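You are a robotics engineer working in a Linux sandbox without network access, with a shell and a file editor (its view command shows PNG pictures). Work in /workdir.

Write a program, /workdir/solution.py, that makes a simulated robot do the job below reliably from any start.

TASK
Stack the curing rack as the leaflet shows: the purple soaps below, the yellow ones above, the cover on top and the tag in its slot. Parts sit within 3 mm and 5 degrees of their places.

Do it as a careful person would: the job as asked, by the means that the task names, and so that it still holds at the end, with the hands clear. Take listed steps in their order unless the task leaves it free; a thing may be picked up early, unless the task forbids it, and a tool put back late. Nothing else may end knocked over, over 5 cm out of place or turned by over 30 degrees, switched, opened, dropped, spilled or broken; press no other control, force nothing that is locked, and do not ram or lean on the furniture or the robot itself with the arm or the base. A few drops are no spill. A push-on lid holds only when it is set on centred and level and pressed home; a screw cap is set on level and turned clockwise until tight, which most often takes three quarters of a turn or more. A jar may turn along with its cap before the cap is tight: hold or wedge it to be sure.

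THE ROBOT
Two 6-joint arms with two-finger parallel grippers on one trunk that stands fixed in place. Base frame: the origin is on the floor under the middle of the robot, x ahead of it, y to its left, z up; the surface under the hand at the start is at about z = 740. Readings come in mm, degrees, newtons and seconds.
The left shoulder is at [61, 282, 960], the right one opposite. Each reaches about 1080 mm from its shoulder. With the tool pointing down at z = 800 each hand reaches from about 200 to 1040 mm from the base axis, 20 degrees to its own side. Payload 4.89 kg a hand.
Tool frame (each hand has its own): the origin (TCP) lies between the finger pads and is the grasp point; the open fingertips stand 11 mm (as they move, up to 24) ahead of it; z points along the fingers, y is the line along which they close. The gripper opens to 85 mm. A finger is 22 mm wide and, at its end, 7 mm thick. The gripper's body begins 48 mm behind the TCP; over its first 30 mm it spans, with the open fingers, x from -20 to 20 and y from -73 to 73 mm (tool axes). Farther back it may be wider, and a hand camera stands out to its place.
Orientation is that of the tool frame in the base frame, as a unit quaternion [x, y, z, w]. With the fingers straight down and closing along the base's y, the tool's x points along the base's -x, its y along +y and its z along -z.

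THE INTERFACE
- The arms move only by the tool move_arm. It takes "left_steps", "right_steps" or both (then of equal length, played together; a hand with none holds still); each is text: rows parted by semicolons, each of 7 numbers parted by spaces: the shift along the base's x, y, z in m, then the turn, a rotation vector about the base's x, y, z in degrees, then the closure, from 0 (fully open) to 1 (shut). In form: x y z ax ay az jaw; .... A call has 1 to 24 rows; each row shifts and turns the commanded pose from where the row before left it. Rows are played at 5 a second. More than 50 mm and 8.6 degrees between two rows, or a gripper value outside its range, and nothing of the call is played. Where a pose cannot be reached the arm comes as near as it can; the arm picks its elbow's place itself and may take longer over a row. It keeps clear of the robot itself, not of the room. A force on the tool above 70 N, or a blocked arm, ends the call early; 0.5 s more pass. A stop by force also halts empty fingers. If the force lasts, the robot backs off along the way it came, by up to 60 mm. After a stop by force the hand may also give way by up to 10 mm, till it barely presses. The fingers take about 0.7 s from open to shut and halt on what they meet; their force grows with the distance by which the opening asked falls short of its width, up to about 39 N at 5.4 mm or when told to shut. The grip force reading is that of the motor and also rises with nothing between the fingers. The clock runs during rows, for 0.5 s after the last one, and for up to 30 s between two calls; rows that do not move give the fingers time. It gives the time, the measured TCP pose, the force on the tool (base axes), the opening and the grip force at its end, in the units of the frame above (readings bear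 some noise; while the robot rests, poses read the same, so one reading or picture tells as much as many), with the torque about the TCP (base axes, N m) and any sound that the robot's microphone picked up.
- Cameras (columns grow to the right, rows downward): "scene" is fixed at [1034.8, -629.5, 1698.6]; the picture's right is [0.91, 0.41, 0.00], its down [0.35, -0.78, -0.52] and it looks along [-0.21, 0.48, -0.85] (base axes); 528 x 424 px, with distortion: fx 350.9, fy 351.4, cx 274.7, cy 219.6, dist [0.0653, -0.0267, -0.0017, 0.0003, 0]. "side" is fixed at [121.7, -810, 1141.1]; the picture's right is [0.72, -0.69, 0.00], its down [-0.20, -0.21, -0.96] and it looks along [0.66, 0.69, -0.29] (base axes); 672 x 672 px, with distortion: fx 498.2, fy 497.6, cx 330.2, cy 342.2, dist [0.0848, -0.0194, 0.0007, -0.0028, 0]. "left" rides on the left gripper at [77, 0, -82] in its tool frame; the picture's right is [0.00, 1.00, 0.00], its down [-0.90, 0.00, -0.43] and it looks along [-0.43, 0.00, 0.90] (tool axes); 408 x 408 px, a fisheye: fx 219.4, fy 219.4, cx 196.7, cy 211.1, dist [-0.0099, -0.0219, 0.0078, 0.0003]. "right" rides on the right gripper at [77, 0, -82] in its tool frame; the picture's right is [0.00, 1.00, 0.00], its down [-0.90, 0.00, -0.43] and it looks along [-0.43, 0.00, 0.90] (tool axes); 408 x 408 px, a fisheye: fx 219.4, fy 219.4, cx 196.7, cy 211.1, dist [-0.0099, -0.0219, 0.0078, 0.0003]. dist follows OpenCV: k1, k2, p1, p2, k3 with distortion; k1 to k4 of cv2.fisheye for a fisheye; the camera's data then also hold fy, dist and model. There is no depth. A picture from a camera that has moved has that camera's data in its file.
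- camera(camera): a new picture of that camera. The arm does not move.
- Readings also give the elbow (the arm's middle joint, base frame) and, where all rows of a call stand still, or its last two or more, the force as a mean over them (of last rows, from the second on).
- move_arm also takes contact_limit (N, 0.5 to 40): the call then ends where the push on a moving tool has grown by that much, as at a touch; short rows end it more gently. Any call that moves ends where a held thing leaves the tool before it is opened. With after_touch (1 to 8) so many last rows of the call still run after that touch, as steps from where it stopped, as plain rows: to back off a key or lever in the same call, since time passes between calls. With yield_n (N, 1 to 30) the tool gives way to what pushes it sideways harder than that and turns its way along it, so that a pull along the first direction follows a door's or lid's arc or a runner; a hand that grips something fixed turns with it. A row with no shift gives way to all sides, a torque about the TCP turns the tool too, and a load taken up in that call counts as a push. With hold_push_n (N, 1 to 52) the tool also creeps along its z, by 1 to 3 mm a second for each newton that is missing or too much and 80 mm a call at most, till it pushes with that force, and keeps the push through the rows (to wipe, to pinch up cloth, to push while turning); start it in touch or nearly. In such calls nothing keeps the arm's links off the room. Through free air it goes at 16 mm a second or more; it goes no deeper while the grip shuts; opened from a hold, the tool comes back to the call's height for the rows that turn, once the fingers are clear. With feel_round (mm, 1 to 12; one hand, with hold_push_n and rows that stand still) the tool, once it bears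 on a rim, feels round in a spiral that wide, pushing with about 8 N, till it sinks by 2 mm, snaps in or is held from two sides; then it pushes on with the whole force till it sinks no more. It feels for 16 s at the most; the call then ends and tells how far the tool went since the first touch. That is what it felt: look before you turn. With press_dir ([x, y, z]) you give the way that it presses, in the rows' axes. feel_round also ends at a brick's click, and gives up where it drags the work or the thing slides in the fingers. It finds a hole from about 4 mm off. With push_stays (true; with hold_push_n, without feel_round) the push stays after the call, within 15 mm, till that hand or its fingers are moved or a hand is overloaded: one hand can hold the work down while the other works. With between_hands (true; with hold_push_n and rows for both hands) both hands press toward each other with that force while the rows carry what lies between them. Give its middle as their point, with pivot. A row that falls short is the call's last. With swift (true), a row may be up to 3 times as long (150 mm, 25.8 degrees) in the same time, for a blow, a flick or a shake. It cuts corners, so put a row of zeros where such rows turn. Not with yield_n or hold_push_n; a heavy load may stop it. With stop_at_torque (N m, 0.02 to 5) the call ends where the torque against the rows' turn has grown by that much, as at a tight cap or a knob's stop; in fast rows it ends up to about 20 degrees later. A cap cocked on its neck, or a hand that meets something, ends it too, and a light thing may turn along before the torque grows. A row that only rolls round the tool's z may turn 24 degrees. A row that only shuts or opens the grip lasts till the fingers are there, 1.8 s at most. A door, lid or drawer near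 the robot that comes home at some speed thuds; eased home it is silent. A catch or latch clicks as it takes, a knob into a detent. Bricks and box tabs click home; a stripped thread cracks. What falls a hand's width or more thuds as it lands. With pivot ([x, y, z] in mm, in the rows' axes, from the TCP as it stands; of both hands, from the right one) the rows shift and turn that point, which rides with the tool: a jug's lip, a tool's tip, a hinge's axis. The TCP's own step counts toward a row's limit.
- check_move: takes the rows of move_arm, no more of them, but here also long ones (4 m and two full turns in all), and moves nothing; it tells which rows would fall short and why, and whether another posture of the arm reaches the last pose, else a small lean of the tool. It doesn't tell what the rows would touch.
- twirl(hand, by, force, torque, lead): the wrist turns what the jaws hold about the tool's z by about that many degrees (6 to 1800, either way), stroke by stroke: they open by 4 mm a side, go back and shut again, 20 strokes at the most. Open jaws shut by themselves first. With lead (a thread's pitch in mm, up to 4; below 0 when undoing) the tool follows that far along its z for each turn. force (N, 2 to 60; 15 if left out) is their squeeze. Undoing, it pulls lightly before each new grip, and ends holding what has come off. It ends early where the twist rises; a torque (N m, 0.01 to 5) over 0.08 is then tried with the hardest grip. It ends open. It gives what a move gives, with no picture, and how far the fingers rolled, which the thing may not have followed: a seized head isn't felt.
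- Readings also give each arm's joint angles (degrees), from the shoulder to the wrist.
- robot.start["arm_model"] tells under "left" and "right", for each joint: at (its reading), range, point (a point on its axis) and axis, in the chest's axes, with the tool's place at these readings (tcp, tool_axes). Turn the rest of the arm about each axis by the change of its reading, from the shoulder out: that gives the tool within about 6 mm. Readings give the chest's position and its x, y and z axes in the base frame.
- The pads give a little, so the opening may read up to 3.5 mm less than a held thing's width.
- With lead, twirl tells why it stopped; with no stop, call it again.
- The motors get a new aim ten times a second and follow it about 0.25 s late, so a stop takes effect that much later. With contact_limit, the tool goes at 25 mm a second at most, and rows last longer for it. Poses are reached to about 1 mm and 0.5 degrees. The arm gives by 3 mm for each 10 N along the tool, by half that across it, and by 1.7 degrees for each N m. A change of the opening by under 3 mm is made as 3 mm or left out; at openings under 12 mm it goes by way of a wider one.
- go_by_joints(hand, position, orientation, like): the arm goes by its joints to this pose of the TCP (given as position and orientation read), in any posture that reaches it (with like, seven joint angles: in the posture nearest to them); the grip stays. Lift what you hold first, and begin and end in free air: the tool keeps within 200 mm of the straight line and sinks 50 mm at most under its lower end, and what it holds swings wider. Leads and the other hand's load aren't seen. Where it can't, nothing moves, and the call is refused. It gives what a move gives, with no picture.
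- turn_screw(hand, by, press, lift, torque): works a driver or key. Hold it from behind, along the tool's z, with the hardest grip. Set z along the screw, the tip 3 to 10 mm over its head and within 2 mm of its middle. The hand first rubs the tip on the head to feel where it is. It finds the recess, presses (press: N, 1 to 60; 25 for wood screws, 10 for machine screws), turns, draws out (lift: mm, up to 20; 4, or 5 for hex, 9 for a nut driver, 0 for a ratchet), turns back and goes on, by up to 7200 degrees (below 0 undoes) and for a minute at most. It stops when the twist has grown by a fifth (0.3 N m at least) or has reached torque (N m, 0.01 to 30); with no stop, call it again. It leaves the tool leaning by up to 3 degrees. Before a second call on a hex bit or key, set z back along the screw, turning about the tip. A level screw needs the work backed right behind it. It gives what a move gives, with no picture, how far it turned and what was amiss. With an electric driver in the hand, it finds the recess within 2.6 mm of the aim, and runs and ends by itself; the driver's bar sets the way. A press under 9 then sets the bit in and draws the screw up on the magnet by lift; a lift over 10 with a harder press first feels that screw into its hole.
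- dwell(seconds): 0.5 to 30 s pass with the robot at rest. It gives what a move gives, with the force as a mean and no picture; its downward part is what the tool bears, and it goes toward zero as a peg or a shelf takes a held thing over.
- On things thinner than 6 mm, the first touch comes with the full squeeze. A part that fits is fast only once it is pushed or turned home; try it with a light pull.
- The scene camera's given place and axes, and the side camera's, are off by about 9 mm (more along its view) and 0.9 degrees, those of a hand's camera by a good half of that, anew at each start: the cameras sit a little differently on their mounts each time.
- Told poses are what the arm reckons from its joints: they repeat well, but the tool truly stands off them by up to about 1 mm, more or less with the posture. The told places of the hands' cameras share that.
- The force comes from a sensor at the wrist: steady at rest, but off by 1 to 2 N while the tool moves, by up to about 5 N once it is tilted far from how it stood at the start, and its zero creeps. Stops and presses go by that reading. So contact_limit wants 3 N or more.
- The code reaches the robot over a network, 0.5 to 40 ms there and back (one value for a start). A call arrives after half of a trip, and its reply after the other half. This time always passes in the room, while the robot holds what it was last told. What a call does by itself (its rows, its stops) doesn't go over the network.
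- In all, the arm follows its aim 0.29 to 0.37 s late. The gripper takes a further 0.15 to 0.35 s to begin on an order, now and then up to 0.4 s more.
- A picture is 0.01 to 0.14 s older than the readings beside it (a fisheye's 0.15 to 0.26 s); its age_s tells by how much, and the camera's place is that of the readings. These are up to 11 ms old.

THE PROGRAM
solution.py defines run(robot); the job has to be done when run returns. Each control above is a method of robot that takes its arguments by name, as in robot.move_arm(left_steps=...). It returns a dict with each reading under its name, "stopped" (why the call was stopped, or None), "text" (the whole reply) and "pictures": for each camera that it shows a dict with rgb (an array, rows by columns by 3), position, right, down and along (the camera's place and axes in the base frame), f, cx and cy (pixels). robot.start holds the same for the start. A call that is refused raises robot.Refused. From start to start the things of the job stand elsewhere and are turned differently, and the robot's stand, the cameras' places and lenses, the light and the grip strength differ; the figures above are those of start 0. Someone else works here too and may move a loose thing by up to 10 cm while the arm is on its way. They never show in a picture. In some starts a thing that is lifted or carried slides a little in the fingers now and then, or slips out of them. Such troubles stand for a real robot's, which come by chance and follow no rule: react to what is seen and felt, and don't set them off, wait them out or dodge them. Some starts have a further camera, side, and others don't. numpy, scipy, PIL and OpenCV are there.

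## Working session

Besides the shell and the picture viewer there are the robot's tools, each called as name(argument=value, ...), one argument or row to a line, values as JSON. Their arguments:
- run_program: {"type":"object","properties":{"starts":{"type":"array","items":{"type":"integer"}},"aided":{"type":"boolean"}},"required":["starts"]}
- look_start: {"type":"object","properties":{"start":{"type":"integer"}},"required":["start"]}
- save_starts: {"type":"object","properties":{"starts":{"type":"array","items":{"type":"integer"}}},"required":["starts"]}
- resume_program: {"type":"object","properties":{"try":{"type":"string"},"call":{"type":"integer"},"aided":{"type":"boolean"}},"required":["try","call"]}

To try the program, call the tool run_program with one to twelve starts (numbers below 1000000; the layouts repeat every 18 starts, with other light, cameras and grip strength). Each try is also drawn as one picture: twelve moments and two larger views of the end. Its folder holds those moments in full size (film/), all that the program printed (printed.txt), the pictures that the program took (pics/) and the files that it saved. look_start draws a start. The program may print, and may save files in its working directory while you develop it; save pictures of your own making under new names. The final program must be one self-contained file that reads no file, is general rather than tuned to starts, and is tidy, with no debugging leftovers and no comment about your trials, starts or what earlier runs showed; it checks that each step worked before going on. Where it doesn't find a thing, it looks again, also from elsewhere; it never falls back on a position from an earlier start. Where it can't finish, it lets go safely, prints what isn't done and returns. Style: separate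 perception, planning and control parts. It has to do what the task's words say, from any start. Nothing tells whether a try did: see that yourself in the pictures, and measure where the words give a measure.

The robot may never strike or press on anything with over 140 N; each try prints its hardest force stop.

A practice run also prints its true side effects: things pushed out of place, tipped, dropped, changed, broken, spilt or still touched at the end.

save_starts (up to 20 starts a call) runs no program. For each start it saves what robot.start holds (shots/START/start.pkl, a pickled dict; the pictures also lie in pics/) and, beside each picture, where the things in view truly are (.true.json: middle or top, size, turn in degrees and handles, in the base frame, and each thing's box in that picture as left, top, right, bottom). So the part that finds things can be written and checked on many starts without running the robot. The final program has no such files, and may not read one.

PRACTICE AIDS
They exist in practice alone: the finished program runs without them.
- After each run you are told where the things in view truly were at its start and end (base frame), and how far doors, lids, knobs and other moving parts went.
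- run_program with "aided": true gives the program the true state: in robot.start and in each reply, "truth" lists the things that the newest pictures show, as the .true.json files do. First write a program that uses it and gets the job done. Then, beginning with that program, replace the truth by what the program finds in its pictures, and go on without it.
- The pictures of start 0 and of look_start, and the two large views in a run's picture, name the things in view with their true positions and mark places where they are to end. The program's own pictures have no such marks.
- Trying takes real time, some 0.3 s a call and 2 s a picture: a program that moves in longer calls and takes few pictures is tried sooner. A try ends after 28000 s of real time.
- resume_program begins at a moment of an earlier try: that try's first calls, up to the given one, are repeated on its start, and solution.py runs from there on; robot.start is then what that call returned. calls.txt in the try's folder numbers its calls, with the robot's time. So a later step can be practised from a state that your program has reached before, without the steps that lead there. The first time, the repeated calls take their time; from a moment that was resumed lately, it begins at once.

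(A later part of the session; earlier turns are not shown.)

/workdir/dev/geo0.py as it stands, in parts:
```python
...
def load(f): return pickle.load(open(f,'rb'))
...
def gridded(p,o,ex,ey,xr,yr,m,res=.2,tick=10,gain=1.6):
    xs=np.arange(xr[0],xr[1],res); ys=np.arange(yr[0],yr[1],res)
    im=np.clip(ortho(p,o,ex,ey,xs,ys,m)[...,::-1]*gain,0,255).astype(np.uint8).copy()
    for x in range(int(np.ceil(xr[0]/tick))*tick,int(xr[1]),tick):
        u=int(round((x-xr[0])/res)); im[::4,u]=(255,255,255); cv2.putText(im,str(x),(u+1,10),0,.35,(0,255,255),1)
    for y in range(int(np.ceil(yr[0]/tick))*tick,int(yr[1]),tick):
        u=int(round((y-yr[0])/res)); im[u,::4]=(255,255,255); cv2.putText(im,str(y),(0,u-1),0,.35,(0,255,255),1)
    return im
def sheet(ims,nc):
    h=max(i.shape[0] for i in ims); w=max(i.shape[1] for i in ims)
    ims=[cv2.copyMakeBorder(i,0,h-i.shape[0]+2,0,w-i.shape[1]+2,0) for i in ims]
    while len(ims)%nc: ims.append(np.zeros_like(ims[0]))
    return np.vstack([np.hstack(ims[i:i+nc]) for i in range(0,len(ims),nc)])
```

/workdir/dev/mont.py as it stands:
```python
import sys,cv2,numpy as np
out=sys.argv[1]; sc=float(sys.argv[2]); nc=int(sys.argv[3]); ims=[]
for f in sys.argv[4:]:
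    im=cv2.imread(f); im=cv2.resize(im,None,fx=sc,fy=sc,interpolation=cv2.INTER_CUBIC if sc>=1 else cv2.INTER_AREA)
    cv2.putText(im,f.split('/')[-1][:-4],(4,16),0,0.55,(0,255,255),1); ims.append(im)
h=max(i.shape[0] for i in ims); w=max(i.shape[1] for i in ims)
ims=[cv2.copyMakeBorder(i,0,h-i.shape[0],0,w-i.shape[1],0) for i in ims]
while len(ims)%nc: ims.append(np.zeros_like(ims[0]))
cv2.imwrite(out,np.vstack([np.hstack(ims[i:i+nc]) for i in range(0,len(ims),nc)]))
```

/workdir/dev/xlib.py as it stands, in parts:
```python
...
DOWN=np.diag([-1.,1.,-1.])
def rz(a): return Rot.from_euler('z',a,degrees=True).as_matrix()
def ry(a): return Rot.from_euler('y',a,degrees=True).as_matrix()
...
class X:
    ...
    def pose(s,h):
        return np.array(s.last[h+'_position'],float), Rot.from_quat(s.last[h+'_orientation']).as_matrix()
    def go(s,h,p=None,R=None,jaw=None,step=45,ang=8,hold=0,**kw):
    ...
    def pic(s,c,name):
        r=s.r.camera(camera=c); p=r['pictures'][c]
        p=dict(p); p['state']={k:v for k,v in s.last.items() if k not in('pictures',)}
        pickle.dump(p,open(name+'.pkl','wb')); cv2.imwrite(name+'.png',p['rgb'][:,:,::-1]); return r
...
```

View /workdir/tmp/b.png

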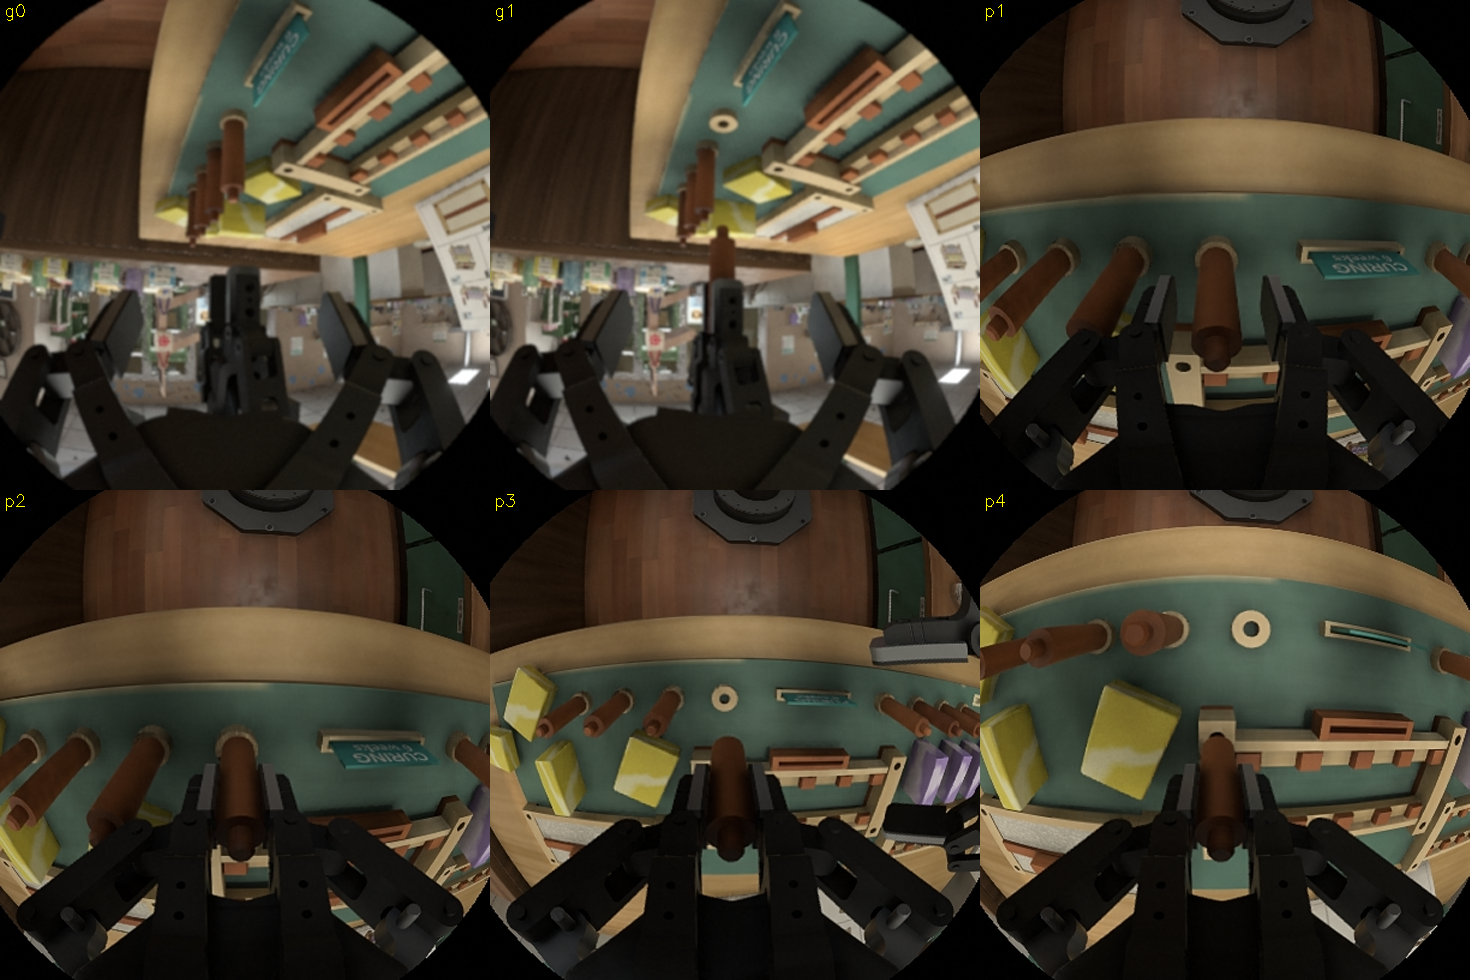

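```bash
cd /workdir && cat > dev/e1.py <<'EOF'
def run(robot):
    x=X(robot); h='right'
    def dw(t=.5,h='right'):
        x.last=robot.dwell(seconds=t); print('  dwell',x.last[h+'_position'],x.last[h+'_orientation'],x.last[h+'_ft_force'],x.last[h+'_ft_torque'],x.last[h+'_grip_width'],x.last[h+'_grasp_force'])
    x.go('left',[600,450,1073])
    x.go(h,[700,-111,950],DOWN,jaw=.5); dw()
    c=np.array([700,-111,950.])
    for d in [(0,0,0),(0,0,0),(0,0,-.3),(0,0,-.3),(0,0,-.3),(0,0,-2),(0,0,-2),(0,0,-2),(0,0,-10),(0,0,-10),(0,0,10),(0,0,10),(.5,0,0),(.5,0,0),(-.5,0,0),(-.5,0,0),(0,.5,0),(0,.5,0),(0,-.5,0),(0,-.5,0),(40,0,0),(-40,0,0),(40,0,0),(-40,0,0),(0,40,0),(0,-40,0),(0,0,-20),(0,0,20),(0,0,-20)]:
        c+=d; r=robot.move_arm(right_steps='%f %f %f 0 0 0 .5;0 0 0 0 0 0 .5;0 0 0 0 0 0 .5;0 0 0 0 0 0 .5'%tuple(np.array(d)/1000)); x.last=r
        print(d,np.round(r['right_position']-c,1),r['right_orientation'],r['right_joint angles'])
    # tag
    x.go(h,[636,-17,900],rz(90)@DOWN,jaw=.7); x.pic(h,'t0')
    x.go(h,[636,-17,792],rz(90)@DOWN,step=15); x.pic(h,'t1')
    x.go(h,jaw=1,hold=5); dw(); x.pic(h,'t2')
    x.go(h,[636,-17,850],rz(90)@DOWN,step=10); dw(); x.pic(h,'t3')
    x.go(h,[701.3,-16.2,830],rz(90)@DOWN); dw(); x.pic(h,'t4')
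    x.go(h,[701.3,-16.2,790],rz(90)@DOWN,step=4,contact_limit=5); dw(); x.pic(h,'t5')
    x.go(h,jaw=.8,hold=5); x.go(h,[701,-16,900]); x.pic(h,'t6')
    # soap
    x.go(h,[723,-315,900],rz(1)@DOWN,jaw=.45); x.go(h,[723,-315,795],step=15); x.pic(h,'s0')
    x.go(h,jaw=1,hold=5); dw(); x.go(h,[723,-315,900],step=20); dw(); x.pic(h,'s1')
    x.go(h,[762,-16.2-72,900],DOWN); x.go(h,[762,-16.2-72,830],DOWN); dw(); x.pic(h,'s2')
    x.go(h,[762,-16.2-72,795],DOWN,step=4,contact_limit=5); dw(); x.pic(h,'s3')
    x.go(h,jaw=.55,hold=5); x.go(h,[762,-88,900],step=20); x.pic(h,'s4')
    # posts with a firmer push
    H=np.array([707.75,-134.22,0])
    x.go(h,[635.5,-110.3,900],DOWN,jaw=.5); x.go(h,[635.5,-110.3,815],DOWN,step=15); x.go(h,jaw=1,hold=5); x.go(h,[635.5,-110.3,880],DOWN,step=10)
    x.go(h,H+[0,0,880],DOWN)
    for d in [(1,0),(0,1.5),(-2.5,0),(0,-2.2)]:
        print('offset',d)
        x.go(h,H+[*d,852],DOWN,hold=2)
        x.go(h,H+[*d,836],DOWN,step=2,contact_limit=12); dw()
        x.go(h,x.pose(h)[0]*[1,1,0]+[0,0,852],DOWN,step=5)
    print('feel')
    x.go(h,H+[3,0,851],DOWN,hold=2)
    r=x.go(h,hold=3,hold_push_n=10,feel_round=4); print(r['text'][-400:]); dw()
    x.go(h,jaw=.5,hold=5); x.go(h,x.pose(h)[0]+[0,0,100]); x.pic(h,'p1')
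    x.go(h,[600,-100,950],ry(-45)@DOWN); x.pic(h,'p2')
    x.go(h,[620,-100,860],ry(-60)@DOWN); x.pic(h,'p3')
EOF
cat dev/xlib.py dev/e1.py > solution.py
```

```text
(no output)
```

run_program(
  starts=[14],
)

```text
start 14: the program ran to its end; ended at 147 s after 100 calls; force stops 0; side effects: none; picture: runs/006_start14/film.png
truly, at the start (base frame, mm): curing rack base middle [761.0, -17.0, 766.0], turned -90.0 degrees; fresh lavender soap middle [725.0, 164.0, 778.0], turned -87.0 degrees; rack post middle [637.0, 79.0, 795.0], turned -90.0 degrees; fresh lavender soap middle [725.0, 224.0, 778.0], turned -92.0 degrees; rack post middle [637.0, 134.0, 795.0], turned -90.0 degrees; fresh lavender soap middle [725.0, 284.0, 778.0], turned -89.0 degrees; rack post middle [637.0, 189.0, 795.0], turned -90.0 degrees; fresh lavender soap middle [726.0, 344.0, 778.0], turned -93.0 degrees; rack post middle [637.0, 244.0, 795.0], turned -90.0 degrees; fresh lemongrass soap middle [689.0, -454.0, 761.0], turned -90.0 degrees; rack post middle [636.0, -111.0, 795.0], turned -90.0 degrees; fresh lemongrass soap middle [718.0, -203.0, 762.0], turned -177.0 degrees; rack post middle [636.0, -166.0, 795.0], turned -90.0 degrees; fresh lemongrass soap middle [723.0, -316.0, 778.0], turned -89.0 degrees; rack post middle [636.0, -221.0, 795.0], turned -90.0 degrees; fresh lemongrass soap middle [627.0, -356.0, 762.0], turned 156.0 degrees
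truly, at the end (base frame, mm): curing rack base middle [760.0, -16.0, 766.0], turned -90.0 degrees; fresh lavender soap middle [725.0, 164.0, 778.0], turned -87.0 degrees; rack post middle [637.0, 79.0, 795.0], turned -90.0 degrees; fresh lavender soap middle [725.0, 224.0, 778.0], turned -92.0 degrees; rack post middle [637.0, 134.0, 795.0], turned -90.0 degrees; fresh lavender soap middle [725.0, 284.0, 778.0], turned -89.0 degrees; rack post middle [637.0, 189.0, 795.0], turned -90.0 degrees; fresh lavender soap middle [726.0, 344.0, 778.0], turned -93.0 degrees; rack post middle [637.0, 244.0, 795.0], turned -90.0 degrees; fresh lemongrass soap middle [689.0, -454.0, 761.0], turned -90.0 degrees; rack post middle [646.0, -143.0, 759.0], turned -89.0 degrees; fresh lemongrass soap middle [718.0, -203.0, 762.0], turned -150.0 degrees; rack post middle [636.0, -166.0, 795.0], turned -90.0 degrees; fresh lemongrass soap middle [762.0, -88.0, 800.0], turned -90.0 degrees; rack post middle [636.0, -221.0, 795.0], turned -90.0 degrees; fresh lemongrass soap middle [627.0, -356.0, 762.0], turned 153.0 degrees
0.58 F [-0.5, 0.0, -0.7] T [0.03, -0.08, 0.02] w 20.0 29.4 []
offset (-2.5, 0)
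right t 110.6 at [ 706.1 -133.6  852.5] err [0.85 0.62 0.5 ] ang 0.28 F [-0.3, 0.0, -0.9] T [0.04, -0.05, 0.02] w 20.0 29.3 []
right t 113.0 at [ 705.7 -135.   838.1] err [ 0.45 -0.78  2.1 ] ang 0.43 F [1.5, -0.9, 4.1] T [-0.01, -0.19, 0.02] w 20.0 29.6 []
  dwell [705.6, -134.9, 838.1] [-0.001, 1.0, 0.003, 0.002] [1.1, -1.4, 4.3] [-0.02, -0.19, 0.02] 20.0 30.0
right t 115.2 at [ 704.3 -134.5  849.5] err [-1.3  0.4 -2.5] ang 0.58 F [-0.7, -0.1, -1.0] T [0.04, -0.11, 0.0] w 20.0 29.7 []
offset (0, -2.2)
right t 116.5 at [ 708.3 -137.2  852.6] err [ 0.55 -0.78  0.6 ] ang 0.28 F [-0.6, 0.2, -0.9] T [0.0, -0.1, 0.01] w 20.0 29.4 []
STOPPED stopped in row 7 (right hand): the force on the tool changed by as much as was asked; the commanded pose now lies on the row's line, as far along as the tool got
right t 118.3 at [ 707.9 -136.9  848.8] err [ 0.15 -0.48 12.8 ] ang 0.38 F [0.1, 0.6, 0.8] T [-0.02, -0.03, 0.02] w 20.0 30.2 []
  dwell [708.0, -137.0, 848.8] [-0.001, 1.0, -0.001, 0.003] [-0.1, 0.5, 0.4] [-0.02, 0.0, 0.02] 20.0 29.6
right t 120.2 at [ 707.9 -136.7  852.2] err [-0.1  0.3  0.2] ang 0.26 F [-0.5, 0.1, -0.6] T [0.01, -0.09, 0.01] w 20.0 29.4 []
feel
right t 121.4 at [ 710.8 -134.   851. ] err [0.05 0.22 0.  ] ang 0.49 F [-0.4, -0.4, -0.4] T [0.09, -0.06, 0.02] w 20.0 29.7 []
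right t 138.6 at [ 710.9 -133.8  847.8] err [ 0.1  0.2 -3.2] ang 1.29 F [1.2, -0.2, 7.1] T [-0.08, -0.1, 0.02] w 20.0 29.9 []
: [-0.08, -0.1, 0.02]
right_grip_width: 20.0
right_grasp_force: 29.9
right_joint angles: [12.8, 38.1, 0.0, 83.6, 122.2, 89.8, 13.8]
right_elbow: [314.0, -355.0, 1294.1]
right joints allow a turn about the tool's z of: [160.0, -180.0]
the right tool went since the first touch: [-0.3, 0.2, -1.2]
chest position: [-0.1, 0.1, 959.8]
chest axes: [[1.0, 0.0, 0.0002], [0.0, 1.0, 0.0], [-0.0002, 0.0, 1.0]]
  dwell [710.8, -133.7, 847.8] [0.009, 1.0, 0.003, 0.003] [0.7, -0.2, 7.5] [-0.06, -0.08, 0.01] 20.0 30.5
right t 142.5 at [ 710.7 -133.7  847.8] err [-0.1  0.   0. ] ang 0.00 F [0.0, 0.4, -0.6] T [-0.01, -0.02, 0.01] w 42.3 0.0 []
right t 143.7 at [ 709.3 -133.4  943.7] err [-1.4  0.3 -4.1] ang 1.13 F [0.1, 0.3, -0.4] T [0.0, 0.0, 0.03] w 42.3 0.0 []
right t 145.7 at [600.4 -99.6 950.1] err [0.4 0.4 0.1] ang 0.16 F [0.4, 0.4, -1.1] T [0.02, -0.02, 0.0] w 42.3 0.0 []
right t 147.0 at [620.3 -99.8 860.3] err [0.3 0.2 0.3] ang 0.15 F [-0.4, 0.7, -0.6] T [0.04, -0.06, -0.03] w 42.3 0.0 []
```

```bash
cd /workdir; f=runs/006_start14; sed -n 4,32p $f/printed.txt | cut -c1-75; sed -n 33,76p $f/printed.txt | grep -A1 -E "STOPPED|dwell|offset" | cut -c1-125 | grep -v '^--';  python3 dev/mont.py tmp/b.png 0.95 4 $f/t1.png $f/t3.png $f/t4.png $f/t6.png $f/s1.png $f/s2.png $f/s4.png $f/p1.png
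```

```text
(0, 0, 0) [1.1 0.3 0.7] [0.0, 1.0, -0.002, -0.002] [15.0, 32.5, 0.0, 76.1, 
(0, 0, 0) [1.1 0.3 0.6] [0.0, 1.0, -0.002, -0.002] [15.0, 32.5, 0.0, 76.1, 
(0, 0, -0.3) [1.1 0.3 0.9] [0.0, 1.0, -0.002, -0.002] [15.0, 32.5, 0.0, 76.
(0, 0, -0.3) [0.9 0.3 0.2] [0.0, 1.0, -0.002, -0.002] [15.0, 32.6, 0.0, 76.
(0, 0, -0.3) [0.9 0.3 0.5] [0.0, 1.0, -0.002, -0.002] [15.0, 32.6, 0.0, 76.
(0, 0, -2) [0.9 0.3 0.3] [0.0, 1.0, -0.002, -0.002] [15.0, 32.7, 0.0, 76.3,
(0, 0, -2) [0.9 0.1 0.3] [0.0, 1.0, -0.002, -0.002] [15.0, 32.8, 0.0, 76.5,
(0, 0, -2) [0.9 0.4 0.4] [0.0, 1.0, -0.002, -0.002] [15.0, 32.9, 0.0, 76.7,
(0, 0, -10) [0.7 0.5 0.7] [0.0, 1.0, -0.002, -0.002] [15.0, 33.3, 0.0, 77.5
(0, 0, -10) [0.5 0.4 0.3] [0.0, 1.0, -0.002, -0.002] [15.0, 33.8, 0.0, 78.3
(0, 0, 10) [0.5 0.2 0.2] [0.0, 1.0, -0.002, -0.002] [15.0, 33.3, 0.0, 77.6,
(0, 0, 10) [ 0.2  0.2 -0.1] [0.0, 1.0, -0.002, -0.002] [15.0, 32.8, 0.0, 76
(0.5, 0, 0) [-0.3  0.2 -0.1] [0.0, 1.0, -0.002, -0.002] [15.0, 32.8, 0.0, 7
(0.5, 0, 0) [ 0.3 -0.1 -0.2] [0.0, 1.0, -0.002, -0.002] [14.9, 32.9, 0.0, 7
(-0.5, 0, 0) [ 0.8 -0.1 -0.2] [0.0, 1.0, -0.002, -0.002] [14.9, 32.9, 0.0, 
(-0.5, 0, 0) [0.2 0.2 0.1] [0.0, 1.0, -0.002, -0.002] [15.0, 32.8, 0.0, 76.
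(0, 0.5, 0) [ 0.5  0.6 -0.1] [0.0, 1.0, -0.002, -0.002] [15.0, 32.9, 0.0, 7
(0, 0.5, 0) [ 0.5  0.  -0.1] [0.0, 1.0, -0.002, -0.002] [15.0, 32.9, 0.0, 7
(0, -0.5, 0) [ 0.5  0.5 -0.1] [0.0, 1.0, -0.002, -0.002] [15.0, 32.9, 0.0, 
(0, -0.5, 0) [ 0.2  0.1 -0. ] [0.0, 1.0, -0.002, -0.002] [15.0, 32.8, 0.0, 
(40, 0, 0) [0.4 0.3 0.3] [0.0, 1.0, -0.002, -0.002] [14.2, 37.8, 0.0, 68.6,
(-40, 0, 0) [ 0.2  0.4 -0. ] [0.0, 1.0, -0.001, 0.0] [15.0, 32.7, 0.0, 77.1
(40, 0, 0) [0.3 0.6 0.6] [-0.001, 1.0, -0.001, 0.0] [14.2, 37.6, 0.0, 68.8,
(-40, 0, 0) [0.  0.2 0.1] [0.0, 1.0, -0.001, 0.0] [14.9, 32.6, 0.0, 77.1, 1
(0, 40, 0) [0.3 0.2 0.2] [0.0, 1.0, -0.001, 0.0] [18.1, 35.1, 0.0, 73.0, 10
(0, -40, 0) [0.1 0.3 0.2] [0.0, 1.0, -0.001, 0.0] [15.0, 32.7, 0.0, 77.1, 1
(0, 0, -20) [0.4 0.2 0.2] [0.0, 1.0, -0.001, 0.0] [15.0, 33.7, 0.0, 78.6, 1
(0, 0, 20) [0.1 0.2 0.2] [0.0, 1.0, -0.001, 0.0] [15.0, 32.7, 0.0, 77.0, 10
(0, 0, -20) [0.6 0.4 0.6] [0.0, 1.0, -0.001, 0.0] [15.0, 33.7, 0.0, 78.5, 1
  dwell [632.5, -16.1, 792.1] [-0.706, 0.708, 0.004, -0.006] [-9.0, -0.5, 1.5] [0.02, 0.3, -0.03] 2.0 23.7
right t 58.3 at [638.9 -16.9 850.8] err [2.9 0.1 0.8] ang 0.83 F [-0.4, 0.3, -0.6] T [-0.03, -0.06, 0.01] w 2.0 24.1 []
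  dwell [638.8, -16.9, 850.5] [-0.707, 0.707, -0.003, 0.007] [-0.6, 0.6, -0.7] [-0.06, -0.09, 0.01] 2.0 24.3
right t 60.4 at [701.9 -16.3 829.6] err [ 0.6 -0.1 -0.4] ang 0.16 F [-0.5, 0.0, -0.1] T [0.02, -0.07, 0.01] w 2.0 23.4 []
  dwell [701.8, -16.3, 829.6] [0.707, -0.707, 0.002, 0.001] [-0.3, 0.0, -0.3] [0.03, -0.04, 0.03] 2.0 24.0
STOPPED stopped in row 8 (right hand): the force on the tool changed by as much as was asked; the commanded pose now lies on 
right t 63.5 at [701.7 -15.9 807.7] err [ 0.4  0.3 17.7] ang 0.26 F [-0.7, -0.1, 1.5] T [0.04, -0.05, 0.02] w 2.0 23.5 []
  dwell [701.7, -15.9, 807.7] [0.707, -0.707, 0.002, 0.001] [-0.6, 0.1, 0.8] [0.02, -0.07, 0.0] 2.0 23.4
right t 66.8 at [701.7 -15.9 807.7] err [0. 0. 0.] ang 0.00 F [-0.1, 0.1, 0.6] T [0.0, -0.01, 0.01] w 16.8 0.1 []
  dwell [722.0, -314.3, 794.9] [-0.009, 1.0, 0.002, 0.0] [-0.3, 0.3, 0.2] [-0.01, -0.04, 0.02] 26.1 29.5
right t 78.7 at [ 723.4 -314.8  900.5] err [0.4 0.2 0.5] ang 0.11 F [-0.1, 0.2, -2.1] T [-0.01, -0.03, 0.01] w 26.1 29.7 []
  dwell [723.3, -314.7, 900.2] [-0.009, 1.0, 0.001, 0.0] [-0.1, 0.3, -1.9] [-0.02, -0.02, 0.01] 26.1 29.5
right t 81.6 at [763.1 -87.9 900.3] err [1.1 0.3 0.3] ang 0.28 F [-0.4, 0.0, -1.3] T [0.02, -0.07, 0.01] w 26.1 30.2 []
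  dwell [761.1, -88.3, 829.9] [-0.001, 1.0, 0.002, 0.001] [-0.3, 0.4, -0.9] [-0.03, -0.06, 0.0] 26.1 29.8
STOPPED stopped in row 6 (right hand): the force on the tool changed by as much as was asked; the commanded pose now lies on 
right t 85.4 at [761.8 -88.5 816.9] err [-0.2 -0.3 21.9] ang 0.28 F [-0.9, 0.1, 1.0] T [-0.02, -0.08, 0.03] w 26.1 30.0 []
  dwell [761.7, -88.5, 816.9] [-0.001, 1.0, 0.001, 0.001] [-0.1, 0.3, 0.0] [0.0, -0.04, 0.04] 26.1 29.8
right t 88.7 at [761.8 -88.4 817. ] err [0.1 0.1 0.1] ang 0.36 F [-0.3, 0.2, 0.2] T [0.01, -0.06, 0.03] w 38.3 0.1 []
offset (1, 0)
right t 100.5 at [ 708.2 -134.6  852. ] err [-0.55 -0.38  0.  ] ang 0.20 F [-0.7, 0.3, -0.3] T [0.01, -0.1, 0.04] w 20.0 30.0
STOPPED stopped in row 7 (right hand): the force on the tool changed by as much as was asked; the commanded pose now lies on 
right t 102.4 at [ 708.3 -134.5  849.2] err [-0.45 -0.28 13.2 ] ang 0.20 F [-0.3, 0.1, 0.2] T [0.02, -0.1, 0.02] w 20.0 29.5 
  dwell [708.3, -134.4, 849.2] [-0.001, 1.0, 0.001, 0.001] [-0.6, 0.1, 0.1] [0.02, -0.1, 0.03] 20.0 29.4
right t 104.2 at [ 708.5 -134.5  851.1] err [ 0.2 -0.1 -0.9] ang 0.57 F [-0.3, 0.2, -0.7] T [0.0, -0.05, 0.03] w 20.0 30.0 []
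offset (0, 1.5)
right t 105.5 at [ 707.6 -133.   852.4] err [-0.15 -0.28  0.4 ] ang 0.20 F [-0.1, 0.2, -0.1] T [-0.01, -0.02, 0.04] w 20.0 30
STOPPED stopped in row 7 (right hand): the force on the tool changed by as much as was asked; the commanded pose now lies on 
right t 107.5 at [ 707.  -133.7  847.2] err [-0.75 -0.98 11.2 ] ang 0.16 F [-0.7, -0.6, 0.4] T [-0.02, -0.11, 0.02] w 20.0 29
  dwell [707.2, -133.2, 847.6] [-0.001, 1.0, -0.002, 0.001] [-0.9, -2.2, 1.1] [-0.17, -0.12, 0.02] 20.0 30.0
right t 109.3 at [ 707.1 -133.1  851.6] err [-0.1  0.1 -0.4] ang 0.58 F [-0.5, 0.0, -0.7] T [0.03, -0.08, 0.02] w 20.0 29.4 [
```

View /workdir/tmp/b.png

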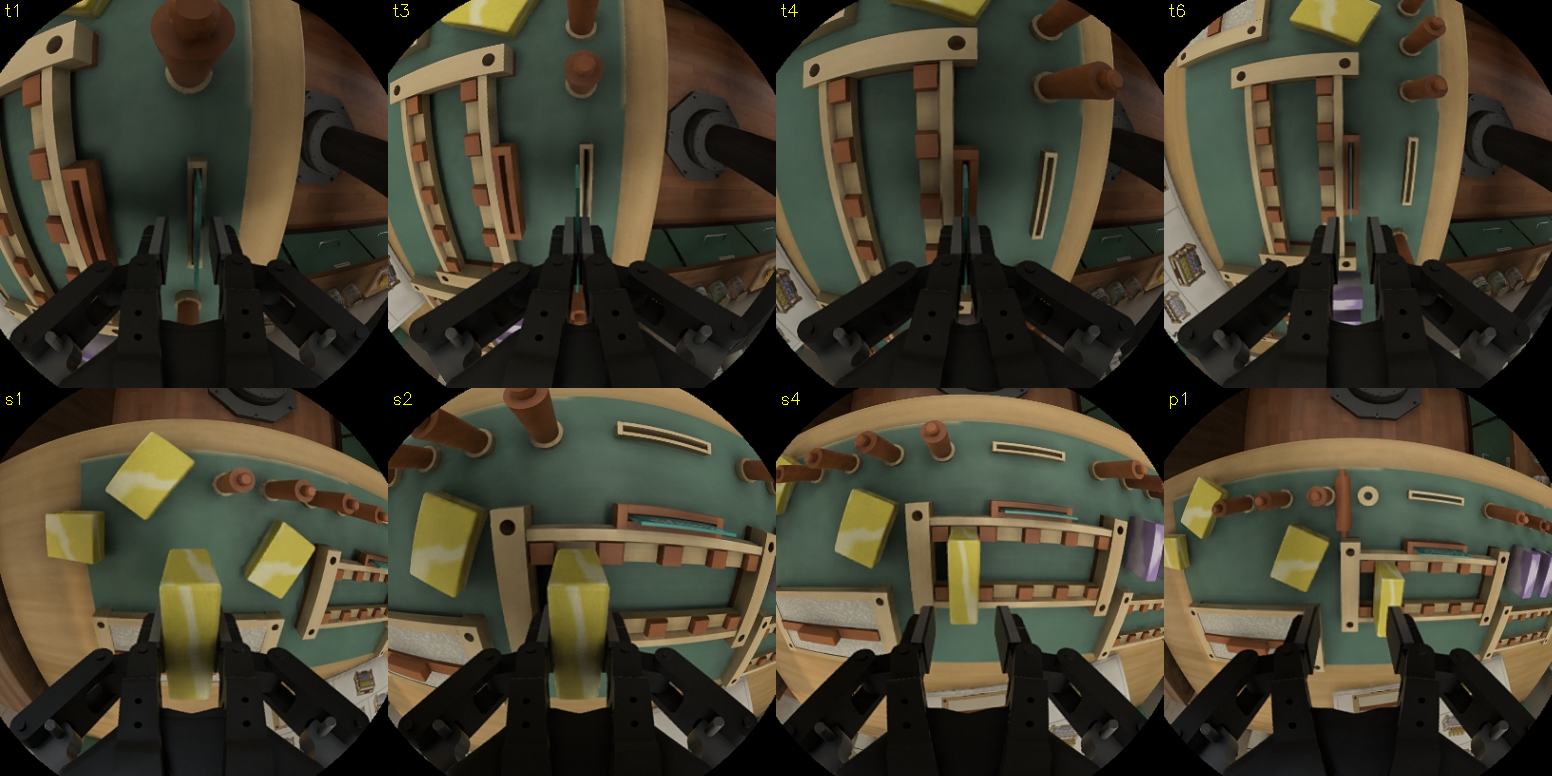

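```bash
cd /workdir
cat > dev/t2.py <<'EOF'
import sys; sys.path.insert(0,'dev')
from geo0 import *
m=np.load('tmp/m14r.npy'); L=lambda n,r='004':load(f'runs/{r}_start14/{n}.pkl')
ims=[gridded(L('s0'),[635.3,-110.3,748.1],[0,1,0],[0,0,-1],(-25,25),(-100,8),m,res=.2,gain=2.2),
gridded(L('s1'),[633,-16.2,748.1],[0,1,0],[0,0,-1],(-50,50),(-100,8),m,res=.2,gain=2),
gridded(L('p3','006'),[701,-16.2,748.1],[0,1,0],[0,0,-1],(-50,50),(-100,8),m,res=.2,gain=2)]
a=np.hstack(ims)
ims=[gridded(L('c1'),[870,-310,768],[0,1,0],[1,0,0],(-150,160),(-90,90),m,res=.496,tick=20),gridded(L('c0'),[870,-310,768],[0,1,0],[1,0,0],(-150,160),(-90,90),m,res=.496,tick=20)]
cv2.imwrite('tmp/a.png',sheet([a,np.hstack(ims)],1))
EOF
python3 dev/t2.py
```

```text
(no output)
```

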